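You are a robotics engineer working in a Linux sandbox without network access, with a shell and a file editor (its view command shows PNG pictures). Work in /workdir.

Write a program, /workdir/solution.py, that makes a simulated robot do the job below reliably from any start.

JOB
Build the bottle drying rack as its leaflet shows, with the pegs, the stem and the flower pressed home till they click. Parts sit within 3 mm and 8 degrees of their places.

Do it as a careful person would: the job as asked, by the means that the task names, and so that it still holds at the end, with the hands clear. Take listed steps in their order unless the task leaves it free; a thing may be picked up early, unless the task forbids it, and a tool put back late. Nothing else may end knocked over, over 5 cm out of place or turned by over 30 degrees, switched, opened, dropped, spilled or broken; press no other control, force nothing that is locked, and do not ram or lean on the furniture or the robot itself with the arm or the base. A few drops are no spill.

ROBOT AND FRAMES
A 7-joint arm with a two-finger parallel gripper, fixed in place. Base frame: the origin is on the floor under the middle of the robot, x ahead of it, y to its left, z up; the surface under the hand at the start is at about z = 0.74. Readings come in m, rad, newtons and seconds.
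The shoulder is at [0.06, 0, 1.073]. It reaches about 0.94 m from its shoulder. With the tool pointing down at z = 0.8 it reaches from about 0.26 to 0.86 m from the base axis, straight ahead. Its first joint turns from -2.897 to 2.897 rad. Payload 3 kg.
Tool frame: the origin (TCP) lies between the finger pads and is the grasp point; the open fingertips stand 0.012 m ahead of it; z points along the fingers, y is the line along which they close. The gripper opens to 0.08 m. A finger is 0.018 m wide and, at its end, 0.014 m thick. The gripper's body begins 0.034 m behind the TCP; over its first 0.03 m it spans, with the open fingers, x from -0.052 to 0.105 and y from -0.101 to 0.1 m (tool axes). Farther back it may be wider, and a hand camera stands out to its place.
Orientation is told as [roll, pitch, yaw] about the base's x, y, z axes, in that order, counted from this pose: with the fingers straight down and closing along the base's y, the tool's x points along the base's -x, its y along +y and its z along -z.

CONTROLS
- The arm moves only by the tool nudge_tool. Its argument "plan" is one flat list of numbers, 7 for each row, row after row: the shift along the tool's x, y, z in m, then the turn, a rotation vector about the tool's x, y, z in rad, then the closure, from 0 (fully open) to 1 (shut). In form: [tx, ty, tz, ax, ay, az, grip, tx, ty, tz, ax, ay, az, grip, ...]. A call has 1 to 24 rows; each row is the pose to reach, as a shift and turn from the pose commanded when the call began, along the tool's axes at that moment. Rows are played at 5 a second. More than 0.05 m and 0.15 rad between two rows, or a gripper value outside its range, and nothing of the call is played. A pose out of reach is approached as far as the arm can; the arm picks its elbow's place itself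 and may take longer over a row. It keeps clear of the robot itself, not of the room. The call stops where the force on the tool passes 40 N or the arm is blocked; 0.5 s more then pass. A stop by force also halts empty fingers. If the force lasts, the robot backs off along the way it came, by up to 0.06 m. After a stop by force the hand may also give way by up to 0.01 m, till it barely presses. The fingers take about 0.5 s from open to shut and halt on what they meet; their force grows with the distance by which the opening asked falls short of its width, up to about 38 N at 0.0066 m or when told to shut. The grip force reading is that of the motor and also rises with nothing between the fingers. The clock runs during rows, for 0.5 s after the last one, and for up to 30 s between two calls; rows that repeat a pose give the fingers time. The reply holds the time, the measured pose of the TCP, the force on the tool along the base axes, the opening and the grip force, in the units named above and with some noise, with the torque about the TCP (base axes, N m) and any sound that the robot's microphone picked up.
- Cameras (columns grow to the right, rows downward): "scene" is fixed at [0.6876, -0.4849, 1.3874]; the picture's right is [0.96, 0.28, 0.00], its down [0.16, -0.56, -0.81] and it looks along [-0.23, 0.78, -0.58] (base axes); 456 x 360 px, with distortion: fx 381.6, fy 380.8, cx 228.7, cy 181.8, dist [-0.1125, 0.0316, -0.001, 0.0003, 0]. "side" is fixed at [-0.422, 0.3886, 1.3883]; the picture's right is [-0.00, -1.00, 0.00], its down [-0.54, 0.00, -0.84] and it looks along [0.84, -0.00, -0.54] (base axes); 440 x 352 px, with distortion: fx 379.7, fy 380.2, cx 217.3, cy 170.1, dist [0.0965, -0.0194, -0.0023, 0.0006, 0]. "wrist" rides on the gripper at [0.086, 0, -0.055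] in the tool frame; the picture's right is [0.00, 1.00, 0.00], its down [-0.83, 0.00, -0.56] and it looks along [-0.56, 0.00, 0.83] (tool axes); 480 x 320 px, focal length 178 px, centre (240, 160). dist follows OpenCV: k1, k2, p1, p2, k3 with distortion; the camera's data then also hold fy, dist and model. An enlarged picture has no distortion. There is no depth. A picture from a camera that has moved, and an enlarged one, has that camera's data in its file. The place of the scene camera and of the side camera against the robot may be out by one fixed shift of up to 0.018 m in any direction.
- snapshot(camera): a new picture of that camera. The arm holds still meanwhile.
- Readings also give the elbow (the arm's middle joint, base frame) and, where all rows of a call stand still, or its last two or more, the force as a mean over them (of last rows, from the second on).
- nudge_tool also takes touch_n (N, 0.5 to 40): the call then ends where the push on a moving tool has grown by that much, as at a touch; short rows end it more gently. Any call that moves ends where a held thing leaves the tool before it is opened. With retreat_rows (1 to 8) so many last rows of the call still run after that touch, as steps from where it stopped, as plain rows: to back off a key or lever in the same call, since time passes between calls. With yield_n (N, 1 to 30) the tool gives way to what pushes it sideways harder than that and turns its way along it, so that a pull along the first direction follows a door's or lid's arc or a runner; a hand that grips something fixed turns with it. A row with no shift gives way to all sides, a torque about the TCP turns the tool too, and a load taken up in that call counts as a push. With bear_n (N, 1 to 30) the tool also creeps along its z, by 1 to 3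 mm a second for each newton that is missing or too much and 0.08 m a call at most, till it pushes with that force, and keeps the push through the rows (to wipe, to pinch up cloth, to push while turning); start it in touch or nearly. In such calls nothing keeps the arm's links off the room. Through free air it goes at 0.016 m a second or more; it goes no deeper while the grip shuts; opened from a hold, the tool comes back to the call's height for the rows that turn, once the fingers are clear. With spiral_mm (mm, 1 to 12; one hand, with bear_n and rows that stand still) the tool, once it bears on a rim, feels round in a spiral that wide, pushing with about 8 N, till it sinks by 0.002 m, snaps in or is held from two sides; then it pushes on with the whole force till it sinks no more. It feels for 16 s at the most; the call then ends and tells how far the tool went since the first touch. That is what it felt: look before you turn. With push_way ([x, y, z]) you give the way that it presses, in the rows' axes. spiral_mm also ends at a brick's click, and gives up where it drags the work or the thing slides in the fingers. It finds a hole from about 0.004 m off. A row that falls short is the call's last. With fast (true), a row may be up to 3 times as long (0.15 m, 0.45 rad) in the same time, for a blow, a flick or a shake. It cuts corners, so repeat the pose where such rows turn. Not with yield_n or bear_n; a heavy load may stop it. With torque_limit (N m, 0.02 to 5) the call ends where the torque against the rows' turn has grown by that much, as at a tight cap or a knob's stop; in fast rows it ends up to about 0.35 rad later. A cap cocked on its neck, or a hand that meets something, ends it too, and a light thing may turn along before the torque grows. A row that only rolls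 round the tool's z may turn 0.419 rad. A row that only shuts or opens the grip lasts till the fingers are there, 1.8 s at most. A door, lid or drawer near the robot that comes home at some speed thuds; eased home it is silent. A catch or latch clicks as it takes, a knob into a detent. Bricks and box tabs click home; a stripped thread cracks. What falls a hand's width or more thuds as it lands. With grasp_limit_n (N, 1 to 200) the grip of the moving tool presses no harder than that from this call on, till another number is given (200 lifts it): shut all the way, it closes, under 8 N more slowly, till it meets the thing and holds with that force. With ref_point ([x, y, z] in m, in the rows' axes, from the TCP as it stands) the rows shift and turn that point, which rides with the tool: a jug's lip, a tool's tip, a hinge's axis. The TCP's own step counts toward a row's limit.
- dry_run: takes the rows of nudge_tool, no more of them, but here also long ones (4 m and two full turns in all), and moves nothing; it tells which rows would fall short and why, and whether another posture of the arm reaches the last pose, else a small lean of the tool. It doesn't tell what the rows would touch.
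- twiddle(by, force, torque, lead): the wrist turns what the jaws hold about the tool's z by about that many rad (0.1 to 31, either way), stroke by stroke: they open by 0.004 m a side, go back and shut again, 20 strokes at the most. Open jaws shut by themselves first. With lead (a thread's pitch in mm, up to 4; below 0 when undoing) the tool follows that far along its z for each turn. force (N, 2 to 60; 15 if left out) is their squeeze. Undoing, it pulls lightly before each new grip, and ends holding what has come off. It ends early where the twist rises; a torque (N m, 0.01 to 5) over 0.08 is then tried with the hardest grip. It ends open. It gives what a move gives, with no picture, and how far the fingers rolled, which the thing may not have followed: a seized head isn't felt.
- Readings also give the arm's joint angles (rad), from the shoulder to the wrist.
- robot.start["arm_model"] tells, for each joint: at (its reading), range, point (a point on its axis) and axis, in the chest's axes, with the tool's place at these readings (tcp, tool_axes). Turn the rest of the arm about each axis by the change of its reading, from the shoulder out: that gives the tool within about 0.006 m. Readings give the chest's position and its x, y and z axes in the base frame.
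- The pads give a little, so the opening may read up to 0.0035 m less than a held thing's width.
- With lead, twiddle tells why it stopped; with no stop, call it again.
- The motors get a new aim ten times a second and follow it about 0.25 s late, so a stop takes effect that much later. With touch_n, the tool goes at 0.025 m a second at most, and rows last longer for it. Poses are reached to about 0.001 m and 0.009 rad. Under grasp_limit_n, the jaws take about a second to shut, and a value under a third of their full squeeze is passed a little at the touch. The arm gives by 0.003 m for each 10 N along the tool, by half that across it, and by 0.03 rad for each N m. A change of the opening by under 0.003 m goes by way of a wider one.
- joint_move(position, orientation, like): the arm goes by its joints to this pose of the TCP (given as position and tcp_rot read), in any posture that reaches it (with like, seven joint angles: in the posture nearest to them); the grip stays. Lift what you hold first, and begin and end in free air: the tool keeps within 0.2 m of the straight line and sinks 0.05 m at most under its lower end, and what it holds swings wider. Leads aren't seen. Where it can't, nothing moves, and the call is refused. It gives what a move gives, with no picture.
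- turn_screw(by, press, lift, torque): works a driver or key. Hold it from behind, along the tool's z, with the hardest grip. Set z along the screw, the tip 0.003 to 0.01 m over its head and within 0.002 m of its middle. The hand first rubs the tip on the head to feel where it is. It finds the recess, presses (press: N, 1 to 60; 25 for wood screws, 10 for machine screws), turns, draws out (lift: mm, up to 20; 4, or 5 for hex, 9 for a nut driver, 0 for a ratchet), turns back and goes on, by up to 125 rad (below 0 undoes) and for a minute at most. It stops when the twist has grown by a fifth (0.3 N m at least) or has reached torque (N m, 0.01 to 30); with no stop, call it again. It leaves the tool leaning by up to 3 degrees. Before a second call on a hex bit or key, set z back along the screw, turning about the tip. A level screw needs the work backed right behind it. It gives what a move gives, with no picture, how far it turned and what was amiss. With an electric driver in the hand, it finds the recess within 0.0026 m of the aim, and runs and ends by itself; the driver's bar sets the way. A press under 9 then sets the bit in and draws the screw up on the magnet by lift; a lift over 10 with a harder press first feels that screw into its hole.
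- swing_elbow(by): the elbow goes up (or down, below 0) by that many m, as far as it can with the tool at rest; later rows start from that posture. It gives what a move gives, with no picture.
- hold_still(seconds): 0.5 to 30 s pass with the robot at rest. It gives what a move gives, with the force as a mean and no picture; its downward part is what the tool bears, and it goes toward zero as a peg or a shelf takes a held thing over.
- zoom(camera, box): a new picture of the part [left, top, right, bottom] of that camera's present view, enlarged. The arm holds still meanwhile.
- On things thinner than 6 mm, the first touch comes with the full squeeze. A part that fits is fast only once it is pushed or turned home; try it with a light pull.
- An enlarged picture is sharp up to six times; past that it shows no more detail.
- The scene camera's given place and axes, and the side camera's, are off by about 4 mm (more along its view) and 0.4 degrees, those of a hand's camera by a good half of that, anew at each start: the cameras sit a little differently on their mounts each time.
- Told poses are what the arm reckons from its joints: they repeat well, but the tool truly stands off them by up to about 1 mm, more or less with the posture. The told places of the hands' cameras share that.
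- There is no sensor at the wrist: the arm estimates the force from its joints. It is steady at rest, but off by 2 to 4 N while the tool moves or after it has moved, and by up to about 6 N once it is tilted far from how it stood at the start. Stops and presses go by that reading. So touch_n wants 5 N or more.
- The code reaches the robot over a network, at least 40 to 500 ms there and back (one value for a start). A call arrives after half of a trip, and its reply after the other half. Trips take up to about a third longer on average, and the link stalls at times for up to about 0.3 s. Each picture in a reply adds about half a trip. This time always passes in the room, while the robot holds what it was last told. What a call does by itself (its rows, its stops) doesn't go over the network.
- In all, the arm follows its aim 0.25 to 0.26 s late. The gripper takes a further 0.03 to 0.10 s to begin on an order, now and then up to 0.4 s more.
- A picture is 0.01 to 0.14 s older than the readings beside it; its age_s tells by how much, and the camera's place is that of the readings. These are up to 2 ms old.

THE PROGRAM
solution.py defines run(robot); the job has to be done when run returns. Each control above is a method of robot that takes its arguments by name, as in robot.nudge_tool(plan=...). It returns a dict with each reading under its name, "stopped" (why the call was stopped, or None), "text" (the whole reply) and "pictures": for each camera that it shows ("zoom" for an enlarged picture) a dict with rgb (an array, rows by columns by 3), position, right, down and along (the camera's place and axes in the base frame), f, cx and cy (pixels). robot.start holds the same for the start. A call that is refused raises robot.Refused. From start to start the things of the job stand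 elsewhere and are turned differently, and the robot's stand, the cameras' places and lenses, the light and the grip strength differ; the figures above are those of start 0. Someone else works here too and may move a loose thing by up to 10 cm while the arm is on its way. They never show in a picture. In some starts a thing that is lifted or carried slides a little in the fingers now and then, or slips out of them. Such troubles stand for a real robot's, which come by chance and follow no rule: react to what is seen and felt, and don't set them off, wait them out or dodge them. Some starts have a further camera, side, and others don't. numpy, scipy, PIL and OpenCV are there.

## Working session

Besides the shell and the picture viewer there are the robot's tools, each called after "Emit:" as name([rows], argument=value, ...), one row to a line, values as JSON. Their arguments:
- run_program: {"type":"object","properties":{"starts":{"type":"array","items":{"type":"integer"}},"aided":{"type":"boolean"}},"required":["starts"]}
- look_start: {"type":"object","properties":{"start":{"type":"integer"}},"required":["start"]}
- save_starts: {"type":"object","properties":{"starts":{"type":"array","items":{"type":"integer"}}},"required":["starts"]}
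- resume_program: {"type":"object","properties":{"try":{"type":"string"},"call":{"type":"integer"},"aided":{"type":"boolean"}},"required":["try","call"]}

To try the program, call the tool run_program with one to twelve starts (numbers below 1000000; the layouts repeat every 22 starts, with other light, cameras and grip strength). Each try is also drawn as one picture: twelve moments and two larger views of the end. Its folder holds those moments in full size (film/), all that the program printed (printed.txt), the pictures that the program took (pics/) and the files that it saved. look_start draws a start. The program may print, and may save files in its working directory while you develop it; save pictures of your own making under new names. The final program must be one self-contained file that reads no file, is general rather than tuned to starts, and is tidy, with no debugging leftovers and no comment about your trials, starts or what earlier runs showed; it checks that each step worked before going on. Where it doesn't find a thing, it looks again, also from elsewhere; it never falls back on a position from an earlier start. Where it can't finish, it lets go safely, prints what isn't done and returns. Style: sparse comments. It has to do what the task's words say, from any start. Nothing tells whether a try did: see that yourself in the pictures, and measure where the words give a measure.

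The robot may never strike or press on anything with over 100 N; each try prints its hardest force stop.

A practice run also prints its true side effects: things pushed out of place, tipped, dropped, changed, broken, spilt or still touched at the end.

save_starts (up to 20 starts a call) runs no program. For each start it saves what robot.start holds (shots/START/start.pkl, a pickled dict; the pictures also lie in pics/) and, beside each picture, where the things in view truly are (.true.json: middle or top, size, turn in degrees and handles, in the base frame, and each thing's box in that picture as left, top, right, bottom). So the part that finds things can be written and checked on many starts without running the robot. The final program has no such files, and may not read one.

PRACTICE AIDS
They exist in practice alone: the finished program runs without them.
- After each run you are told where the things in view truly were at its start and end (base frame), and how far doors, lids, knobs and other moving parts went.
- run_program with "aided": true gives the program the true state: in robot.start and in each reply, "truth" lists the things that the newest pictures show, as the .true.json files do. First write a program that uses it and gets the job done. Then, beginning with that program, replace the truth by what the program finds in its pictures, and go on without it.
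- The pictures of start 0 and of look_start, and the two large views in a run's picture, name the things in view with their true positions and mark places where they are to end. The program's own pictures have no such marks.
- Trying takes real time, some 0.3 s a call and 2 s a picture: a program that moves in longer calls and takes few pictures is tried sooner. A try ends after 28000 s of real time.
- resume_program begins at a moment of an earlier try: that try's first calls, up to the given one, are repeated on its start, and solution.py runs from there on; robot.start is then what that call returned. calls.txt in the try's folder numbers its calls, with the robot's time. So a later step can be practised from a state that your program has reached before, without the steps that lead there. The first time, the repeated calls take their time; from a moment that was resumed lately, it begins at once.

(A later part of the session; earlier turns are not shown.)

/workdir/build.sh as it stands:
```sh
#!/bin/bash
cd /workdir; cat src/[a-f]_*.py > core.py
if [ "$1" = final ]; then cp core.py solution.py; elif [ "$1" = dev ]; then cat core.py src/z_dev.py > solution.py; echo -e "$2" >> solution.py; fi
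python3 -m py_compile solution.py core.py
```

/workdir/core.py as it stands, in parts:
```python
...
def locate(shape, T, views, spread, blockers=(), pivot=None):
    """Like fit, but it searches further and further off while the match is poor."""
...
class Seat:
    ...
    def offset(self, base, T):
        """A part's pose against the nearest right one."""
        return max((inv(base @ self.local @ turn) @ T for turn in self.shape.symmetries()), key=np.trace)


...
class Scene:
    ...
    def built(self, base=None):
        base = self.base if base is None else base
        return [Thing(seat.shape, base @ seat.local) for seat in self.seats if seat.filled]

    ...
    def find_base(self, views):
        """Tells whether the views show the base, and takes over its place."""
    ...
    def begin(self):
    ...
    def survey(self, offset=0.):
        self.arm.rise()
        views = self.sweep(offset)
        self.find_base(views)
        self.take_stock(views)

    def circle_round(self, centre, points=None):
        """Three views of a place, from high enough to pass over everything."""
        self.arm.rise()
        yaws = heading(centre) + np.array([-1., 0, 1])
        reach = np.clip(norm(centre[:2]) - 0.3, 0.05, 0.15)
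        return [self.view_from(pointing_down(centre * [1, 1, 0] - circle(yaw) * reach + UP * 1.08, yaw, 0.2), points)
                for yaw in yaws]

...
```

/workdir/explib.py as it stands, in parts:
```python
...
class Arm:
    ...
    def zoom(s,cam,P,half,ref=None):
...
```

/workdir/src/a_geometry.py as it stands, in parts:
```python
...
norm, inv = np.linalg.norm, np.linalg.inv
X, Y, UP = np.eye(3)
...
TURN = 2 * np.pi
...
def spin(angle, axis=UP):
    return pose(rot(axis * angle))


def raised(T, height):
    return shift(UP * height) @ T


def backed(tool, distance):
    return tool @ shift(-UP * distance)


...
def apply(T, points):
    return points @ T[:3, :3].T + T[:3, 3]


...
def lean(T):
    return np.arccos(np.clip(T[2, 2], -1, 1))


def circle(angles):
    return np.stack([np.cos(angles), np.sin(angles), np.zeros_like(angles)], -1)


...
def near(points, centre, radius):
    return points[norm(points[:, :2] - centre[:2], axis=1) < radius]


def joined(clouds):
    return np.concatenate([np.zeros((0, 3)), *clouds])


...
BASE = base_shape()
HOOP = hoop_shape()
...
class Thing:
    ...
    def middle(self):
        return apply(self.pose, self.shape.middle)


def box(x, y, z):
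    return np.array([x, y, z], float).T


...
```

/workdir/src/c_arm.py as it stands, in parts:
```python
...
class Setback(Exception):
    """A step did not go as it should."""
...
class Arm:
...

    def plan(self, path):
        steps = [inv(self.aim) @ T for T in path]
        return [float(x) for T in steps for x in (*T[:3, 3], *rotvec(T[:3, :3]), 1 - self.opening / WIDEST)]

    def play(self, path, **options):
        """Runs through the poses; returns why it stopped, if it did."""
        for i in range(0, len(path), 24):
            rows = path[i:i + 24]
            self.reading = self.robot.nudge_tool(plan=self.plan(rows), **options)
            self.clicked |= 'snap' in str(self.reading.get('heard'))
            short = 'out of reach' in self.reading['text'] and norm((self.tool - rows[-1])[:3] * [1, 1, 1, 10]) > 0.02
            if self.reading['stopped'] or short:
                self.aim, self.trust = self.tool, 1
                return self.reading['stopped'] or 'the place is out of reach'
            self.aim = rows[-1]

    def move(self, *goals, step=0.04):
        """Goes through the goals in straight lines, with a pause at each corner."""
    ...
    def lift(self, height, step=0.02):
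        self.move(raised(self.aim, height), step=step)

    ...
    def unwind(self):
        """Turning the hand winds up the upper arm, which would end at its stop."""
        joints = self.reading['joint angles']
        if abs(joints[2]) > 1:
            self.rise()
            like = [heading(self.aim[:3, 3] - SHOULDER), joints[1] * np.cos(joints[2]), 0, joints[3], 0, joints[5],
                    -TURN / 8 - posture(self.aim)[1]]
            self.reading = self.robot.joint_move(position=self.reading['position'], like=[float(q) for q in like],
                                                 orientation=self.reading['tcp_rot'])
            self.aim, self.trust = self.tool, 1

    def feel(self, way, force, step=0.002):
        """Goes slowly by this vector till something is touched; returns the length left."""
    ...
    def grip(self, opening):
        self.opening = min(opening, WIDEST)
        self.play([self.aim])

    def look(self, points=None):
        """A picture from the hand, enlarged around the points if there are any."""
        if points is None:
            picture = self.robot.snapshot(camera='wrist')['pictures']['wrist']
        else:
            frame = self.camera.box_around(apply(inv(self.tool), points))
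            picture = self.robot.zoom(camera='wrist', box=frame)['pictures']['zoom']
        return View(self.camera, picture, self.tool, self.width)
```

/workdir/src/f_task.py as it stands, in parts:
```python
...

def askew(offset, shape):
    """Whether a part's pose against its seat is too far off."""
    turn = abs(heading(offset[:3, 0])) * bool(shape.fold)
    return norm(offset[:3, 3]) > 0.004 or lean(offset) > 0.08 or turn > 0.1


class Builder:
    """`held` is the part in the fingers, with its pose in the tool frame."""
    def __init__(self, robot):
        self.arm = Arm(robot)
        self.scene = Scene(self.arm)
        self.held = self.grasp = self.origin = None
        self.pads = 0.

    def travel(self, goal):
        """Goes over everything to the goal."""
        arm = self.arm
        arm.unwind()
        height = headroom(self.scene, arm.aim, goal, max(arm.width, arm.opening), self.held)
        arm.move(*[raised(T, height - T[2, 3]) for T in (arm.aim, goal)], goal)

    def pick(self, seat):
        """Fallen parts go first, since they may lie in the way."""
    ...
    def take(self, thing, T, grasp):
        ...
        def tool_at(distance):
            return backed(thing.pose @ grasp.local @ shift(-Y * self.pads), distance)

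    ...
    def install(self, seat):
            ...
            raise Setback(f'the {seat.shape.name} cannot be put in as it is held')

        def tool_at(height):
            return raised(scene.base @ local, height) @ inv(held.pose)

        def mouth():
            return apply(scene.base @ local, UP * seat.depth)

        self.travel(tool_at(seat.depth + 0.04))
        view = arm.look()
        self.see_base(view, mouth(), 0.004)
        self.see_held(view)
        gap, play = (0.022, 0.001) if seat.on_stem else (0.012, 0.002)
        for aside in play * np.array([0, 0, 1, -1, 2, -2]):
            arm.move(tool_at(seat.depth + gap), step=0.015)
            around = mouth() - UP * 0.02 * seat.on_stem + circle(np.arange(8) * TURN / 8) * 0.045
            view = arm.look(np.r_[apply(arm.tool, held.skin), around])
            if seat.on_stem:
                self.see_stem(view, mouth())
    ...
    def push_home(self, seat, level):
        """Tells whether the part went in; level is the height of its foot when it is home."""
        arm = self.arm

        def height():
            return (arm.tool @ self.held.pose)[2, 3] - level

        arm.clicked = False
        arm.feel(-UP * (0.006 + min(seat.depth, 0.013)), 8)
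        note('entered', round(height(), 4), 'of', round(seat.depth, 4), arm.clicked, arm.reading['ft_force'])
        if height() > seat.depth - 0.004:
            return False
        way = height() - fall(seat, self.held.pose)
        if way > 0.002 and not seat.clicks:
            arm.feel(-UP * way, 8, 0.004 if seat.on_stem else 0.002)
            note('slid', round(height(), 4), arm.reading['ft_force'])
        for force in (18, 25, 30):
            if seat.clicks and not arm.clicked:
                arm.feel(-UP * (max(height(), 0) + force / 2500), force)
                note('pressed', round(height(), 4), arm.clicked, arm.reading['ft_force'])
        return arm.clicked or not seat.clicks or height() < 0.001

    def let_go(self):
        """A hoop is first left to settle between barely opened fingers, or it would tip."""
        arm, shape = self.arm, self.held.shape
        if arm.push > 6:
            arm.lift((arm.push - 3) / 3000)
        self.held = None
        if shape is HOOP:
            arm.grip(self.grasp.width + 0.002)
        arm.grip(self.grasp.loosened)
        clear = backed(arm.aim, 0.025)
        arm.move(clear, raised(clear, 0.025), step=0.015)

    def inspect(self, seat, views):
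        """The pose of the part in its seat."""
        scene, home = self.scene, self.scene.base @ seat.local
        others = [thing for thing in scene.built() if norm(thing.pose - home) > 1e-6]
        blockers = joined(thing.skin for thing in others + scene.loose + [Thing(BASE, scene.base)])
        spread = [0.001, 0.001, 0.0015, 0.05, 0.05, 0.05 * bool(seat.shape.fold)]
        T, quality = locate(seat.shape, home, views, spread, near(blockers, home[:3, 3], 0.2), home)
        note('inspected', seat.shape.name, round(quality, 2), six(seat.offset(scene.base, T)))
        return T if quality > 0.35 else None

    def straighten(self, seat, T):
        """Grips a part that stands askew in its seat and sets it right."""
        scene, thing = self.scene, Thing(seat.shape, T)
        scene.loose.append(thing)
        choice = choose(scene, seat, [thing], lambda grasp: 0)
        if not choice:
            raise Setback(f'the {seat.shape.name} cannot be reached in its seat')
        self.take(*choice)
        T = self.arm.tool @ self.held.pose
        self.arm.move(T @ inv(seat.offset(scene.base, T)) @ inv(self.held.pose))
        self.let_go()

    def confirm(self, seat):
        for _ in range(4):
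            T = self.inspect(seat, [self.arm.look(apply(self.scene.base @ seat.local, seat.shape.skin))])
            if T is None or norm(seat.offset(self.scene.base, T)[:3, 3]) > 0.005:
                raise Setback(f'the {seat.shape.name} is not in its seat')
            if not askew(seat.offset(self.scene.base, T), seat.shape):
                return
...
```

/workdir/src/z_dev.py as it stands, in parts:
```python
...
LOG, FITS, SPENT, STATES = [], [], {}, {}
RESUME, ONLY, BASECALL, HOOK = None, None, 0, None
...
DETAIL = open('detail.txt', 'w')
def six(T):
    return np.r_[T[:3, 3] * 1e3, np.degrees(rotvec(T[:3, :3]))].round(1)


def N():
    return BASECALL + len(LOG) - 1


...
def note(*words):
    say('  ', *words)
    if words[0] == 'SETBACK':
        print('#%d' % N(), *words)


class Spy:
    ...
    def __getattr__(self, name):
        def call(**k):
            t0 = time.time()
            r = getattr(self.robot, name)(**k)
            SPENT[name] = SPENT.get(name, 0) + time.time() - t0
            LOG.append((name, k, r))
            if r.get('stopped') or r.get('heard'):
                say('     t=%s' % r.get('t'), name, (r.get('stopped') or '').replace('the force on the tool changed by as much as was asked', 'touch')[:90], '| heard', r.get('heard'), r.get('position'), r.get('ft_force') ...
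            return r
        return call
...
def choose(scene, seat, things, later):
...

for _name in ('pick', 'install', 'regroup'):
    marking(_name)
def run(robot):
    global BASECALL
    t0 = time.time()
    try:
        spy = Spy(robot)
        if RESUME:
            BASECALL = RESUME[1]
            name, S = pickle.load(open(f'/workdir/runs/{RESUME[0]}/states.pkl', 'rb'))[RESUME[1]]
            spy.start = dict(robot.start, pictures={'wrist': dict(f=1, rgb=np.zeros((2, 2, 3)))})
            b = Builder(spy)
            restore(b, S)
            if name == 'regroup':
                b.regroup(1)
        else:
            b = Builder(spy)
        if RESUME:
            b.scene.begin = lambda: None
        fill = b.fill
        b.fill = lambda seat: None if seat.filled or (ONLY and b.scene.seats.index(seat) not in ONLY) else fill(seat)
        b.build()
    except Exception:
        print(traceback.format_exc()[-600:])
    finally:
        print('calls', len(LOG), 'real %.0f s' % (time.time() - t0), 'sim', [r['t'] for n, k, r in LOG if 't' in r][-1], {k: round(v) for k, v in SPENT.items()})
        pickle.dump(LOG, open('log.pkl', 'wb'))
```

```bash
cd /workdir; head -12 runs/018_start4/printed.txt; head -60 runs/018_start4/detail.txt | cut -c1-190
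```

```text
0 v 0 x 0.2 lean 2.3 yaw -0.0 None [(-86.0, 2)]
1 v 1 x 0.2 lean 0.6 yaw 1.2 -0.29 [(-85.0, 0)]
2 v 2 x 0.2 lean 0.2 yaw 1.2 -0.1 [(-85.0, 0)]
#79 SETBACK stopped in row 2: the held thing left the tool; the commanded pose is now the measured one
0 v 0 x 0.9 lean -8.3 yaw 0.1 None [(-86.0, 8)]
1 v 1 x -0.1 lean -2.0 yaw 0.7 -0.64 [(-85.0, 2)]
#142 SETBACK stopped in row 2: the held thing left the tool; the commanded pose is now the measured one
0 v 0 x 0.0 lean -2.8 yaw 0.3 None [(-86.0, 3)]
1 v 1 x 0.1 lean 0.2 yaw 0.8 -0.18 [(-85.0, 0)]
2 v 2 x -0.1 lean 0.1 yaw 1.2 0.02 [(-85.0, 0)]
#204 SETBACK stopped in row 2: the held thing left the tool; the commanded pose is now the measured one
0 v 0 x -0.2 lean 3.5 yaw -0.2 None [(-86.0, 4)]
#38 STATE pick hoop
#38 hoop at [0.3706 0.1061 0.7443] lean 3 wrist -1.11 tilt 0.06 stretch 0.239 room [0.0124 0.0335] grasp [0.    0.    0.073] 0.00 later 0.00 0.0s
#40      fit000 hoop q 0.79 reach 0.003 d(tool) [ 1.6 -0.1  0.6] mm rot [-0.5  0.2 -0.7] deg z 0.7438
#42      fit001 hoop q 0.78 reach 0.003 d(tool) [-2.5 -1.3  0. ] mm rot [0.6 0.4 0.5] deg z 0.7437
#42      fit002 hoop q 0.75 reach 0.003 d(tool) [-0.3 -0.   1. ] mm rot [0.1 0.7 0.1] deg z 0.7427
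#46 STATE install hoop
#48      fit003 base q 0.84 reach 0.004 d(tool) [ 0.2 -0.7  0.2] mm rot [-0.1  0.  -0.1] deg z 0.7397
#48      fit004 hoop q 0.53 reach 0.003 d(tool) [0.6 1.1 0.1] mm rot [-1.5  0.4 -0.1] deg z 0.8129
#48      fit005 hoop q 0.64 reach 0.007 d(tool) [0.4 1.5 0.5] mm rot [-2.9  0.4 -0.1] deg z 0.8126
#48      fit006 hoop q 0.65 reach 0.003 d(tool) [-0.  0.  0.] mm rot [-0.  0.  0.] deg z 0.8125
#50      fit007 base q 0.85 reach 0.002 d(tool) [ 0.2  0.8 -0.1] mm rot [-0.  0. -0.] deg z 0.7397
#50      fit008 hoop q 0.64 reach 0.003 d(tool) [-0.1  0.1 -0.3] mm rot [ 0.  -0.1  0. ] deg z 0.7845
#50      fit009 hoop q 0.63 reach 0.007 d(tool) [ 0.4  0.1 -1.4] mm rot [ 0.1  0.3 -0.1] deg z 0.7856
#50      fit010 hoop q 0.63 reach 0.003 d(tool) [ 0.1 -0.  -0.2] mm rot [ 0.   0.1 -0. ] deg z 0.7857
#50      fit011 hoop q 0.61 reach 0.014 d(tool) [ 1.3 -0.8 -2.5] mm rot [0.2 1.7 1.3] deg z 0.7868
#50      fit012 hoop q 0.62 reach 0.003 d(tool) [ 0.1  0.  -0.1] mm rot [-0.   0.1 -0. ] deg z 0.7868
#50      fit013 hoop q 0.64 reach 0.024 d(tool) [ 1.1  0.3 -2.2] mm rot [ 0.   1.5 -0.5] deg z 0.7864
#50      fit014 hoop q 0.64 reach 0.003 d(tool) [ 0. -0. -0.] mm rot [ 0.  0. -0.] deg z 0.7865
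#52    entered -0.0011 of 0.0132 False [-0.6, 0.7, 2.0]
#56      fit015 hoop q 0.79 reach 0.003 d(tool) [ 0.1 -0.2  1.3] mm rot [-2.3  0.   0.1] deg z 0.7583
#56    inspected hoop 0.79 [ 0.2 -0.1 -1.3  0.   2.3 -0. ]
#64      fit016 hoop q 0.74 reach 0.003 d(tool) [ 0.1 -0.2  1.4] mm rot [-0.6  0.2 -1.2] deg z 0.7583
#64    inspected hoop 0.74 [ 0.2 -0.1 -1.4 -0.3  0.6  1.2]
#73      fit017 hoop q 0.76 reach 0.003 d(tool) [ 0.1 -0.2  1.4] mm rot [-0.2 -0.2 -1.2] deg z 0.7582
#73    inspected hoop 0.76 [ 0.2 -0.1 -1.4  0.1  0.2  1.2]
#79      t=111.8 nudge_tool stopped in row 2: the held thing left the tool; the commanded pose is now the measured one | heard None [0.4593, -0.15, 0.8306] [1.0, 1.3, 0.0] 0.0095
#79    SETBACK stopped in row 2: the held thing left the tool; the commanded pose is now the measured one
#79 STATE regroup leaflet
#108      fit018 flower q 0.22 reach 0.003 d(tool) [-0.9 -1.8  1.9] mm rot [ 0.2 -0.9 -3.3] deg z 0.7662
#108      fit019 flower q 0.39 reach 0.007 d(tool) [-2.9  0.4 -0.5] mm rot [13.9  1.5 -8.7] deg z 0.7682
#108      fit020 flower q 0.38 reach 0.003 d(tool) [-0.1  0.2  0.3] mm rot [ 0.6 -0.1  0.2] deg z 0.7679
#108      fit021 flower q 0.39 reach 0.014 d(tool) [-3.4  0.  -1.6] mm rot [12.8  4.  -9.5] deg z 0.7692
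#108      fit022 flower q 0.37 reach 0.003 d(tool) [-0.2 -0.4 -0.9] mm rot [-1.2  1.4 -0.3] deg z 0.7700
#108      fit023 flower q 0.37 reach 0.024 d(tool) [-3.9 -0.1 -3.5] mm rot [ 12.1   8.1 -10.4] deg z 0.7709
#108      fit024 flower q 0.36 reach 0.003 d(tool) [-0.   0.   0.1] mm rot [-0.2 -0.8  0.6] deg z 0.7708
#108      fit025 flower q 0.19 reach 0.003 d(tool) [ 1.2  1.4 -0.4] mm rot [ 0.5  1.  -1.2] deg z 0.7695
#108      fit026 flower q 0.37 reach 0.007 d(tool) [ 8.7  4.5 -0.2] mm rot [  9.1 -17.1   1.1] deg z 0.7708
#108      fit027 flower q 0.39 reach 0.003 d(tool) [ 0.6  0.  -0.3] mm rot [-0.1 -2.1 -0.4] deg z 0.7712
#108      fit028 flower q 0.48 reach 0.014 d(tool) [14.1 -0.4 -1.7] mm rot [-10.8 -32.3   0. ] deg z 0.7733
#108      fit029 flower q 0.53 reach 0.003 d(tool) [ 0.7 -0.4 -0.5] mm rot [-1.5 -1.4 -0.6] deg z 0.7739
#108      fit030 flower q 0.41 reach 0.024 d(tool) [11.5  0.6  0.2] mm rot [ -4.9 -26.5   0.3] deg z 0.7710
#108      fit031 flower q 0.51 reach 0.003 d(tool) [ 3.1 -0.9 -2.4] mm rot [-5.5 -6.4 -1.4] deg z 0.7739
#108      fit032 flower q 0.17 reach 0.003 d(tool) [-1.1  0.5  3.6] mm rot [-1.2  1.1  0.1] deg z 0.7645
#108      fit033 flower q 0.33 reach 0.007 d(tool) [ 4.9  8.6 -2. ] mm rot [16.  -3.3 16. ] deg z 0.7712
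#108      fit034 flower q 0.44 reach 0.003 d(tool) [ 0.8  2.4 -0.9] mm rot [ 8.5 -1.6  3.4] deg z 0.7723
#108      fit035 flower q 0.53 reach 0.014 d(tool) [ 8.1 13.4 -4.1] mm rot [ 30.  -11.4  21.2] deg z 0.7739
#108      fit036 flower q 0.53 reach 0.003 d(tool) [-0.1  0.1 -0.1] mm rot [0.2 0.3 0. ] deg z 0.7739
#108      fit037 flower q 0.48 reach 0.024 d(tool) [ 6.9 11.9 -3.3] mm rot [27.4 -8.7 21. ] deg z 0.7729
#108      fit038 flower q 0.53 reach 0.003 d(tool) [ 1.1  1.5 -0.8] mm rot [ 3.  -1.7 -0.2] deg z 0.7739
#108 STATE pick hoop
#108 hoop at [ 0.4627 -0.1465  0.7436] lean 6 wrist -0.33 tilt 0.10 stretch 0.344 room [0.0345 0.0677] grasp [0.    0.    0.073] 0.00 later 0.49 0.4s
#110      fit039 hoop q 0.65 reach 0.003 d(tool) [-0.3 -1.4 -0.3] mm rot [ 2.8  0.1 -2.1] deg z 0.7438
#112      fit040 hoop q 0.55 reach 0.003 d(tool) [ 0.4 -1.2 -0.4] mm rot [ 1.2 -0.3 -0.7] deg z 0.7440
#112      fit041 hoop q 0.80 reach 0.007 d(tool) [  2.3  -2.7 -12.7] mm rot [1.8 2.4 1.8] deg z 0.7563
#112      fit042 hoop q 0.81 reach 0.003 d(tool) [ 0.1  0.  -0.8] mm rot [-0.   0.2  0. ] deg z 0.7570
#112      fit043 hoop q 0.79 reach 0.003 d(tool) [ 0.5 -0.  -0.2] mm rot [ 0. -0. -0.] deg z 0.7572
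#116 STATE install hoop
#120      fit044 base q 0.84 reach 0.004 d(tool) [ 0.9 -1.1  0. ] mm rot [-0.1  0.1 -0.1] deg z 0.7396
#120      fit045 hoop q 0.63 reach 0.003 d(tool) [-0.5 -0.1  0.1] mm rot [-0.7 -0.2 -0.1] deg z 0.8122
#120      fit046 hoop q 0.65 reach 0.007 d(tool) [-0.9 -0.   0.9] mm rot [-0.9 -0.3  0. ] deg z 0.8114
```

View /workdir/runs/018_start4/film.png

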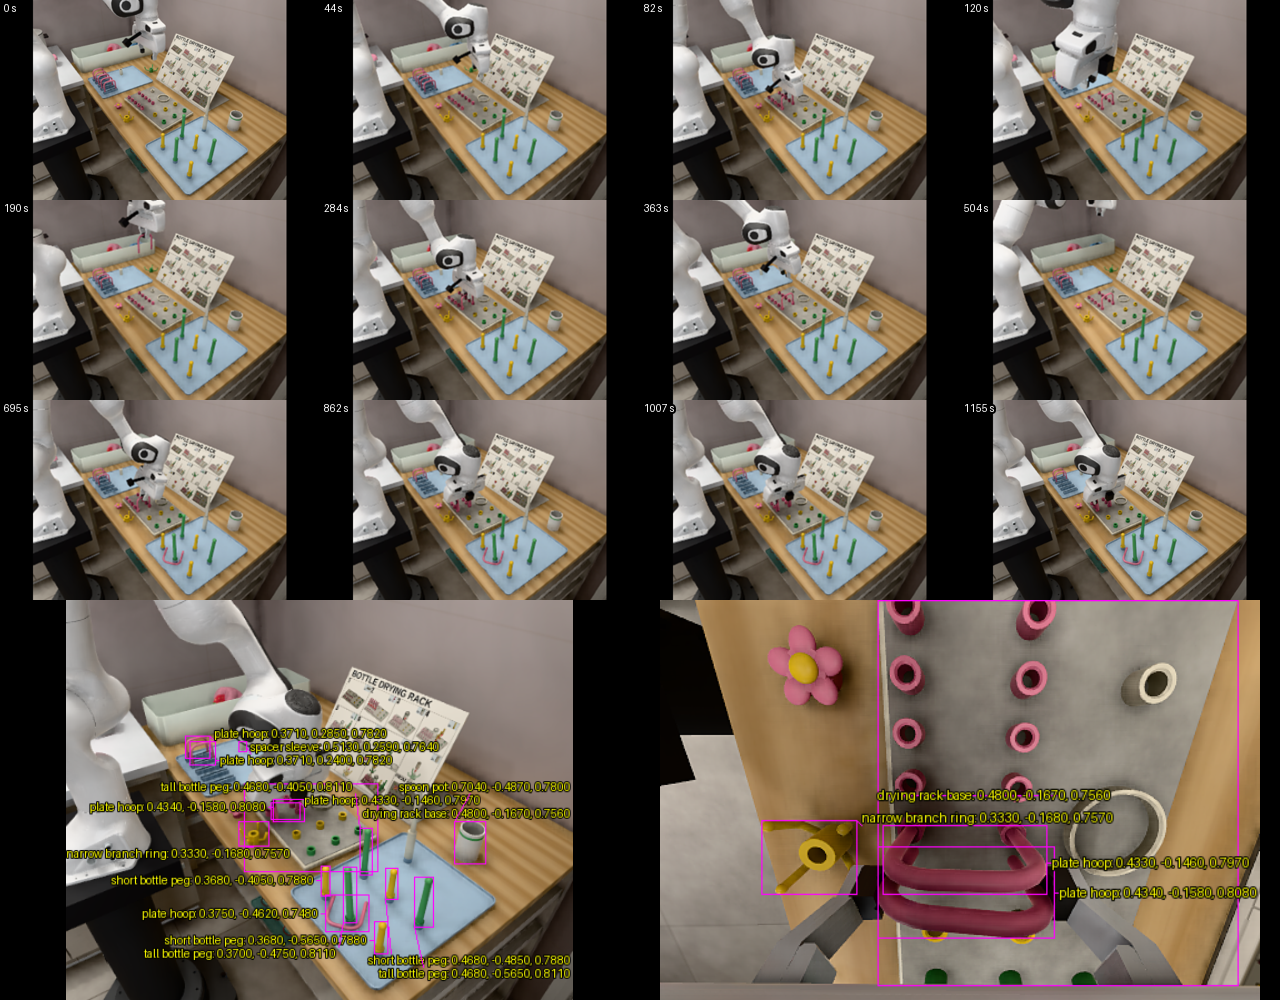

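```bash
cd /workdir && grep -v ' fit[0-9]* ' runs/018_start4/detail.txt | sed 's/nudge_tool stopped in row/row/' | awk '{n=substr($1,2)+0; if (n>=142 && n<480) print}' | cut -c1-175; sed -n 12,40p runs/018_start4/printed.txt | cut -c1-120
```

```text
#142      t=221.8 row 2: the held thing left the tool; the commanded pose is now the measured one | heard None [0.4567, -0.1487, 0.8317] [0.3, 1.6, -0.2] 0.0097
#142    SETBACK stopped in row 2: the held thing left the tool; the commanded pose is now the measured one
#142 STATE regroup leaflet
#163 STATE pick hoop
#163 hoop at [ 0.457  -0.1488  0.7454] lean 4 wrist -0.36 tilt 0.07 stretch 0.357 room [0.0359 0.075 ] grasp [0.    0.    0.073] 0.00 later 0.58 0.5s
#171 STATE install hoop
#177    entered -0.0021 of 0.0132 False [2.1, 0.3, 0.2]
#181    inspected hoop 0.79 [ 0.   0.  -1.3  0.  -2.8  0.3]
#189    inspected hoop 0.81 [ 0.1 -0.1 -1.2 -0.3  0.2  0.8]
#198    inspected hoop 0.79 [-0.1 -0.1 -1.6  0.1  0.1  1.2]
#204      t=312.3 row 2: the held thing left the tool; the commanded pose is now the measured one | heard None [0.4579, -0.1509, 0.8309] [0.4, 2.3, -0.6] 0.0095
#204    SETBACK stopped in row 2: the held thing left the tool; the commanded pose is now the measured one
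#204 STATE regroup leaflet
#225 STATE pick hoop
#225 hoop at [ 0.4648 -0.1543  0.7435] lean 6 wrist -0.33 tilt 0.11 stretch 0.322 room [0.0311 0.0698] grasp [0.    0.    0.073] 0.00 later 0.47 0.5s
#234 STATE install hoop
#240    entered -0.0013 of 0.0132 False [2.3, 0.5, -0.2]
#244    inspected hoop 0.82 [-0.2 -0.2 -1.   0.4  3.5 -0.2]
#252    inspected hoop 0.82 [ 0.2 -0.2 -1.4  0.2  1.1  0.6]
#261    inspected hoop 0.77 [-0.2 -0.2 -1.7  0.3 -0.1  1.1]
#267      t=407.0 row 2: the held thing left the tool; the commanded pose is now the measured one | heard None [0.4588, -0.1499, 0.8312] [1.2, 1.8, 0.3] 0.0095
#267    SETBACK stopped in row 2: the held thing left the tool; the commanded pose is now the measured one
#267 STATE regroup leaflet
#296 STATE pick hoop
#296 hoop at [ 0.4632 -0.1498  0.7446] lean 3 wrist -0.33 tilt 0.06 stretch 0.334 room [0.0341 0.074 ] grasp [0.    0.    0.073] 0.00 later 0.53 0.6s
#303    SETBACK the grasp missed the hoop
#303 STATE regroup leaflet
#334 STATE pick hoop
#334 hoop at [ 0.4614 -0.1512  0.7479] lean 3 wrist -1.90 tilt 0.06 stretch 0.340 room [0.012  0.0545] grasp [0.    0.    0.052] 0.80 later 0.32 1.6s
#343 STATE install hoop
#349      t=571.6 row 10: touch; the commanded pose now lies on the row's line, as far along as t | heard None [0.4603, -0.1519, 0.811] [0.2, 0.7, 0.9] 0.0726
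#349    entered -0.0005 of 0.0132 False [0.2, 0.7, 0.9]
#353    inspected hoop 0.83 [ 0.6  0.3 -0.1 -0.4  0.4 -0. ]
#361    inspected hoop 0.83 [ 0.3 -0.   0.1 -0.4 -0.   1.5]
#370    inspected hoop 0.82 [-0.7  0.3 -0.   0.  -1.2 -3.4]
#375      t=598.4 row 2: the held thing left the tool; the commanded pose is now the measured one | heard None [0.4631, -0.1519, 0.8131] [3.5, 0.5, 0.9] 0.0111
#375    SETBACK stopped in row 2: the held thing left the tool; the commanded pose is now the measured one
#375 STATE regroup leaflet
#397      t=646.5 nudge_tool  | heard thud, thud, thud [0.4526, -0.559, 1.1198] [1.4, 0.2, 0.2] 0.0213
#403 STATE pick hoop
#403 hoop at [0.371  0.1531 0.7448] lean 5 wrist -1.22 tilt 0.43 stretch 0.336 room [0.0106 0.0264] grasp [0.    0.    0.073] 0.15 later 0.20 0.3s
#412 STATE install hoop
#418    entered -0.001 of 0.0132 False [-0.3, 2.5, 3.8]
#422    inspected hoop 0.8 [-0.8 -0.5 -2.4 -0.8  8.2  0.1]
#430    inspected hoop 0.8 [ 0.9 -0.2 -1.1  0.6 -0.5  1.6]
#439    inspected hoop 0.75 [ 1.  -0.1 -1.   0.5 -0.4  1.5]
#445      t=724.2 row 3: the held thing left the tool; the commanded pose is now the measured one | heard None [0.4351, -0.1542, 0.8315] [1.0, 2.1, 0.8] 0.0097
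#445    SETBACK stopped in row 3: the held thing left the tool; the commanded pose is now the measured one
#445 STATE regroup leaflet
#473 STATE pick hoop
#473 hoop at [0.3716 0.1972 0.7452] lean 4 wrist 0.24 tilt 0.08 stretch 0.282 room [0.0308 0.0239] grasp [0.    0.    0.052] 0.80 later 0.29 1.3s
0 v 0 x -0.2 lean 3.5 yaw -0.2 None [(-86.0, 4)]
1 v 1 x 0.2 lean 1.1 yaw 0.6 -0.38 [(-85.0, 1)]
2 v 2 x -0.2 lean -0.1 yaw 1.1 -0.09 [(-85.0, 0)]
#267 SETBACK stopped in row 2: the held thing left the tool; the commanded pose is now the measured one
#303 SETBACK the grasp missed the hoop
0 v 0 x 0.6 lean 0.4 yaw -0.0 None [(-86.0, 1)]
1 v 1 x 0.3 lean -0.0 yaw 1.5 -0.7 [(-84.0, 1)]
2 v 2 x -0.7 lean -1.2 yaw -3.4 -0.72 [(-90.0, 0)]
#375 SETBACK stopped in row 2: the held thing left the tool; the commanded pose is now the measured one
0 v 0 x -0.8 lean 8.2 yaw 0.1 None [(-92.0, 8)]
1 v 1 x 0.9 lean -0.5 yaw 1.6 -0.17 [(-91.0, 1)]
2 v 2 x 1.0 lean -0.4 yaw 1.5 -0.17 [(-91.0, 1)]
#445 SETBACK stopped in row 3: the held thing left the tool; the commanded pose is now the measured one
0 v 0 x 2.0 lean -7.6 yaw -0.0 None [(88.0, 8), (-92.0, 8)]
1 v 1 x 0.7 lean -6.8 yaw -1.1 -0.02 [(91.0, 8), (-92.0, 8)]
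2 v 2 x 2.2 lean -9.7 yaw -0.2 -0.14 [(89.0, 8), (-92.0, 10)]
3 v 3 x 2.1 lean -9.8 yaw -0.2 -0.2 [(88.0, 10), (-92.0, 10)]
4 v 4 x 2.0 lean -8.6 yaw -0.2 -0.04 [(92.0, 10), (-92.0, 8)]
5 v 5 x 1.1 lean -3.6 yaw -0.3 None [(88.0, 10), (-92.0, 3)]
6 v 0 x 1.0 lean -6.4 yaw -0.2 None [(88.0, 10), (-92.0, 6)]
7 v 1 x 1.0 lean -7.0 yaw -0.1 -0.14 [(91.0, 10), (-92.0, 7)]
8 v 2 x 1.5 lean -9.7 yaw -0.3 -0.2 [(89.0, 10), (-92.0, 10)]
9 v 3 x 1.3 lean -9.5 yaw -0.3 -0.19 [(88.0, 10), (-92.0, 9)]
10 v 4 x 1.1 lean -7.7 yaw -0.3 -0.02 [(92.0, 10), (-92.0, 8)]
11 v 5 x 0.3 lean -3.7 yaw -0.4 None [(88.0, 10), (-92.0, 3)]
12 v 0 x 0.3 lean -6.2 yaw -0.3 None [(88.0, 10), (-92.0, 6)]
13 v 1 x 0.7 lean -8.2 yaw -0.3 0.0 [(91.0, 10), (-92.0, 8)]
14 v 2 x 0.9 lean -9.3 yaw -0.3 -0.08 [(88.0, 10), (-92.0, 9)]
15 v 3 x 0.7 lean -8.7 yaw -0.3 -0.16 [(89.0, 11), (-92.0, 8)]
```

```bash
cd /workdir && python3 - <<'E'
p='src/c_arm.py'; s=open(p).read()
s=s.replace('''    def plan(self, path):''','''    def call(self, control, **arguments):
        try:
            return getattr(self.robot, control)(**arguments)
        except self.robot.Refused as refusal:
            raise Setback(f'{control} was refused: {refusal}') from None

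    def plan(self, path):''')
s=s.replace("self.robot.nudge_tool(plan","self.call('nudge_tool', plan")
s=s.replace('''self.robot.joint_move(position=self.reading['position'], like=[float(q) for q in like],
                                                 orientation=self.reading['tcp_rot'])''','''self.call('joint_move', position=self.reading['position'],
                                     orientation=self.reading['tcp_rot'], like=[float(q) for q in like])''')
s=s.replace("self.robot.snapshot(camera","self.call('snapshot', camera").replace("self.robot.zoom(camera","self.call('zoom', camera")
open(p,'w').write(s)

p='src/f_task.py'; s=open(p).read()
a=s.index('    def let_go'); 
s=s[:a]+'''    def let_go(self):
        """A hoop is wedged between its sockets by a slight twist and freed gently, or it would tip."""
        arm, held = self.arm, self.held
        if arm.push > 6:
            arm.lift((arm.push - 3) / 3000)
        if held.shape is HOOP:
            arm.move(arm.aim @ held.pose @ spin(0.048) @ inv(held.pose))
            arm.grip(self.grasp.width + 0.002)
        self.held = None
        arm.grip(self.grasp.loosened)
        clear = backed(arm.aim, 0.025)
        arm.move(clear, raised(clear, 0.025), step=0.015)

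    def inspect(self, seat, views, least=0.35):
        """The pose of the part in its seat, or None if it is not there."""
        scene, home = self.scene, self.scene.base @ seat.local
        others = [thing for thing in scene.built() if norm(thing.pose - home) > 1e-6]
        blockers = joined(thing.skin for thing in others + scene.loose + [Thing(BASE, scene.base)])
        spread = [0.001, 0.001, 0.0015, 0.05, 0.05, 0.05 * bool(seat.shape.fold)]
        T, quality = locate(seat.shape, home, views, spread, near(blockers, home[:3, 3], 0.2), home)
        note('inspected', seat.shape.name, round(quality, 2), six(seat.offset(scene.base, T)))
        return T if quality > least and norm(seat.offset(scene.base, T)[:3, 3]) < 0.007 else None

    def straighten(self, seat, T):
        """Grips a part that stands in its seat and sets it right."""
        scene, thing = self.scene, Thing(seat.shape, T)
        scene.loose.append(thing)
        choice = choose(scene, seat, [thing], lambda grasp: 0)
        if not choice:
            raise Setback(f'the {seat.shape.name} cannot be reached in its seat')
        self.take(*choice)
        T = self.arm.tool @ self.held.pose
        home = T @ inv(seat.offset(scene.base, T))
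        self.arm.move(raised(home, max(T[2, 3] - home[2, 3], 0)) @ inv(self.held.pose))
        if not self.push_home(seat, home[2, 3]):
            raise Setback(f'the {seat.shape.name} does not go in')
        self.let_go()

    def confirm(self, seat):
        """A part that does not click is looked at once the fingers have left it."""
        for _ in range(4 * (not seat.clicks)):
            T = self.inspect(seat, [self.arm.look(apply(self.scene.base @ seat.local, seat.shape.skin))])
            if T is None:
                raise Setback(f'the {seat.shape.name} is not in its seat')
            if not askew(seat.offset(self.scene.base, T), seat.shape):
                return
            self.straighten(seat, T)
        if not seat.clicks:
            raise Setback(f'the {seat.shape.name} does not stay straight')

    def put_back(self):
        self.travel(raised(self.origin, 0.035) @ inv(self.held.pose))
        self.arm.feel(-UP * 0.037, 7)
        self.let_go()

    def back_off(self):
        arm = self.arm
        if self.held and arm.width < self.grasp.width / 2:
            self.held = None
        if not self.held:
            arm.grip(max(arm.opening, arm.width + 0.01))
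            arm.move(backed(arm.aim, 0.02), step=0.01)

    def regroup(self, seat, attempt):
        """Finds out afresh how things stand; returns the pose of the part if it is in its seat."""
        scene = self.scene
        self.back_off()
        if self.held and attempt % 3 == 0:
            self.put_back()
        home = Thing(seat.shape, scene.base @ seat.local)
        if self.held:
            scene.find_base(scene.circle_round(home.middle))
            return None
        if self.offered:
            seated = self.inspect(seat, scene.circle_round(home.middle, home.surroundings), 0.5)
            if seated is not None:
                return seated
        scene.survey()

    def fill(self, seat):
        self.offered = seat.filled
        seat.filled = False
        for attempt in range(self.offered, ATTEMPTS):
            try:
                seated = self.regroup(seat, attempt) if attempt else None
                if seated is not None:
                    self.straighten(seat, seated)
                else:
                    if not self.held:
                        self.pick(seat)
                    self.install(seat)
                self.confirm(seat)
                seat.filled = True
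                return
            except Setback as setback:
                print(f'{seat.shape.name}: {setback}')
        raise Setback(f'the {seat.shape.name} could not be fitted')

    def review(self):
        """The hoops and the pot stand loose, and may have shifted since they were put in."""
        scene = self.scene
        loose = [seat for seat in scene.seats if not seat.clicks and not seat.on_stem]
        points = joined(apply(scene.base @ seat.local, seat.shape.skin) for seat in loose)
        for _ in range(3):
            views = scene.circle_round(points.mean(0), points)
            scene.base = locate(BASE, scene.base, views, [0.001, 0.001, 0.0003, 0.002, 0.002, 0.01],
                                scene.points(base=False))[0]
            poses = [(seat, self.inspect(seat, views)) for seat in loose]
            amiss = [seat for seat, T in poses if T is None or askew(seat.offset(scene.base, T), seat.shape)]
            if not amiss:
                return
            for seat in amiss:
                self.fill(seat)

    def build(self):
        for attempt in range(4):
            try:
                self.scene.begin()
                break
            except Setback as setback:
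                print(setback)
        else:
            raise Setback('the table could not be surveyed')
        for seat in self.scene.seats:
            self.fill(seat)
        self.review()

    def withdraw(self):
        for step in (self.back_off, lambda: self.held and self.put_back(), self.arm.rise):
            try:
                step()
            except Setback as setback:
                print(setback)


def run(robot):
    builder = Builder(robot)
    try:
        builder.build()
        print('The rack is built.')
    except Setback as setback:
        left = [seat.shape.name for seat in builder.scene.seats if not seat.filled]
        print(f'Stopped: {setback}. Not fitted: {", ".join(left) or "nothing, but the last check is not done"}.')
        builder.withdraw()
'''
s=s.replace('''        self.pads = 0.
''','''        self.pads, self.offered = 0., False
''')
s=s.replace('''        self.travel(tool_at(seat.depth + 0.04))
''','''        self.travel(tool_at(seat.depth + 0.04))
        self.offered = True
''')
s=s.replace('''
def askew(''','''
ATTEMPTS = 8


def askew(''')
s=s.replace("lean(offset) > 0.08","lean(offset) > 0.055")
s=s.replace('''        arm.feel(-UP * (0.006 + min(seat.depth, 0.013)), 8)
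''','''        arm.feel(-UP * min(height() + 0.002, 0.019), 8)
''')
open(p,'w').write(s)

p='src/a_geometry.py'; s=open(p).read()
s=s.replace('''        return apply(self.pose, self.shape.middle)
''','''        return apply(self.pose, self.shape.middle)

    @property
    def surroundings(self):
        return self.middle + circle(np.arange(8) * TURN / 8) * (0.035 + 0.6 * self.shape.height)
''')
open(p,'w').write(s)

p='src/z_dev.py'; s=open(p).read()
s=s.replace('''    if words[0] == 'SETBACK':
        print('#%d' % N(), *words)
''','''

_print = print
MAXSET, MAXT, NSET = 4, 800, [0]


class Enough(BaseException):
    pass


def print(*words, **k):
    if 'file' not in k:
        _print('#%d' % N(), *words, file=DETAIL, flush=True)
        words = ('#%d' % N(), *words)
    _print(*words, **k)


_Setback_init = Setback.__init__


def _counted(self, *a):
    _Setback_init(self, *a)
    NSET[0] += 1
    if NSET[0] > MAXSET:
        raise Enough(*a)


Setback.__init__ = _counted
''')
s=s.replace('''            LOG.append((name, k, r))
''','''            LOG.append((name, k, r))
            if r.get('t', 0) > MAXT:
                raise Enough('time')
''')
s=s.replace("for _name in ('pick', 'install', 'regroup'):","for _name in ('pick', 'install', 'regroup', 'review'):")
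s=s.replace('''        if RESUME:
            b.scene.begin = lambda: None
        fill = b.fill
        b.fill = lambda seat: None if seat.filled or (ONLY and b.scene.seats.index(seat) not in ONLY) else fill(seat)
        b.build()
    except Exception:''','''        if not RESUME:
            b.scene.begin()
        for i, seat in enumerate(b.scene.seats):
            if not seat.filled and not (ONLY and i not in ONLY):
                b.fill(seat)
        if not ONLY:
            b.review()
        print('built')
    except Enough as e:
        print('ENOUGH', e)
    except Exception:''')
s=s.replace('''            if name == 'regroup':
                b.regroup(1)
''','''            if name == 'regroup':
                b.regroup(next(x for i, x in enumerate(b.scene.seats) if not x.filled and not (ONLY and i not in ONLY)), 1)
''')
open(p,'w').write(s)
E
./build.sh dev "" && echo ok
```

```text
ok
```

Emit:
run_program(starts=[4], aided=true)

```text
start 4: the program ran to its end; ended at 800 s after 521 calls; force stops 0; side effects: none; picture: runs/019_start4/film.png
truly, at the start (base frame, m): drying rack base middle [0.508, -0.161, 0.756], turned -86.0 degrees; plate hoop middle [0.371, 0.285, 0.782], turned -90.0 degrees; plate hoop middle [0.371, 0.24, 0.782], turned -90.0 degrees; plate hoop middle [0.371, 0.195, 0.782], turned -90.0 degrees; plate hoop middle [0.371, 0.15, 0.782], turned -90.0 degrees; plate hoop middle [0.37, 0.105, 0.782], turned -90.0 degrees; wide branch ring middle [0.697, 0.184, 0.757], turned 0.0 degrees; narrow branch ring middle [0.333, -0.168, 0.757], turned -3.0 degrees; spacer sleeve middle [0.513, 0.259, 0.764], turned -134.0 degrees; spoon pot middle [0.704, -0.487, 0.78], turned -110.0 degrees; short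 bottle peg middle [0.368, -0.405, 0.788], turned -90.0 degrees; short bottle peg middle [0.368, -0.565, 0.788], turned -90.0 degrees; short bottle peg middle [0.468, -0.485, 0.788], turned -90.0 degrees; tall bottle peg middle [0.368, -0.485, 0.811], turned -90.0 degrees; tall bottle peg middle [0.468, -0.405, 0.811], turned -90.0 degrees; tall bottle peg middle [0.468, -0.565, 0.811], turned -90.0 degrees
truly, at the end (base frame, m): drying rack base middle [0.51, -0.161, 0.756], turned -86.0 degrees; plate hoop middle [0.452, -0.029, 0.797], turned -85.0 degrees; plate hoop middle [0.454, -0.061, 0.797], turned -85.0 degrees; plate hoop middle [0.456, -0.09, 0.797], turned -85.0 degrees; plate hoop middle [0.459, -0.124, 0.797], turned -86.0 degrees; plate hoop middle [0.461, -0.153, 0.797], turned -86.0 degrees; wide branch ring middle [0.554, -0.053, 0.862], turned 92.0 degrees; narrow branch ring middle [0.553, -0.052, 0.928], turned 4.0 degrees; spacer sleeve middle [0.554, -0.052, 0.891], turned -172.0 degrees; spoon pot middle [0.564, -0.142, 0.799], turned 137.0 degrees; short bottle peg middle [0.45, -0.231, 0.803], turned 22.0 degrees; short bottle peg middle [0.58, -0.221, 0.803], turned -83.0 degrees; short bottle peg middle [0.514, -0.226, 0.803], turned 53.0 degrees; tall bottle peg middle [0.519, -0.29, 0.826], turned -23.0 degrees; tall bottle peg middle [0.585, -0.286, 0.826], turned -158.0 degrees; tall bottle peg middle [0.455, -0.296, 0.826], turned -53.0 degrees
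#155 hoop: the hoop does not stay straight
#452 flower: the place is out of reach
#477 flower: the place is out of reach
#510 flower: joint_move was refused: it found no way there; nothing moved
#520 ENOUGH time
#520 calls 521 real 1568 s sim 800.2 {'nudge_tool': 1326, 'snapshot': 80, 'zoom': 65, 'joint_move': 36}
```

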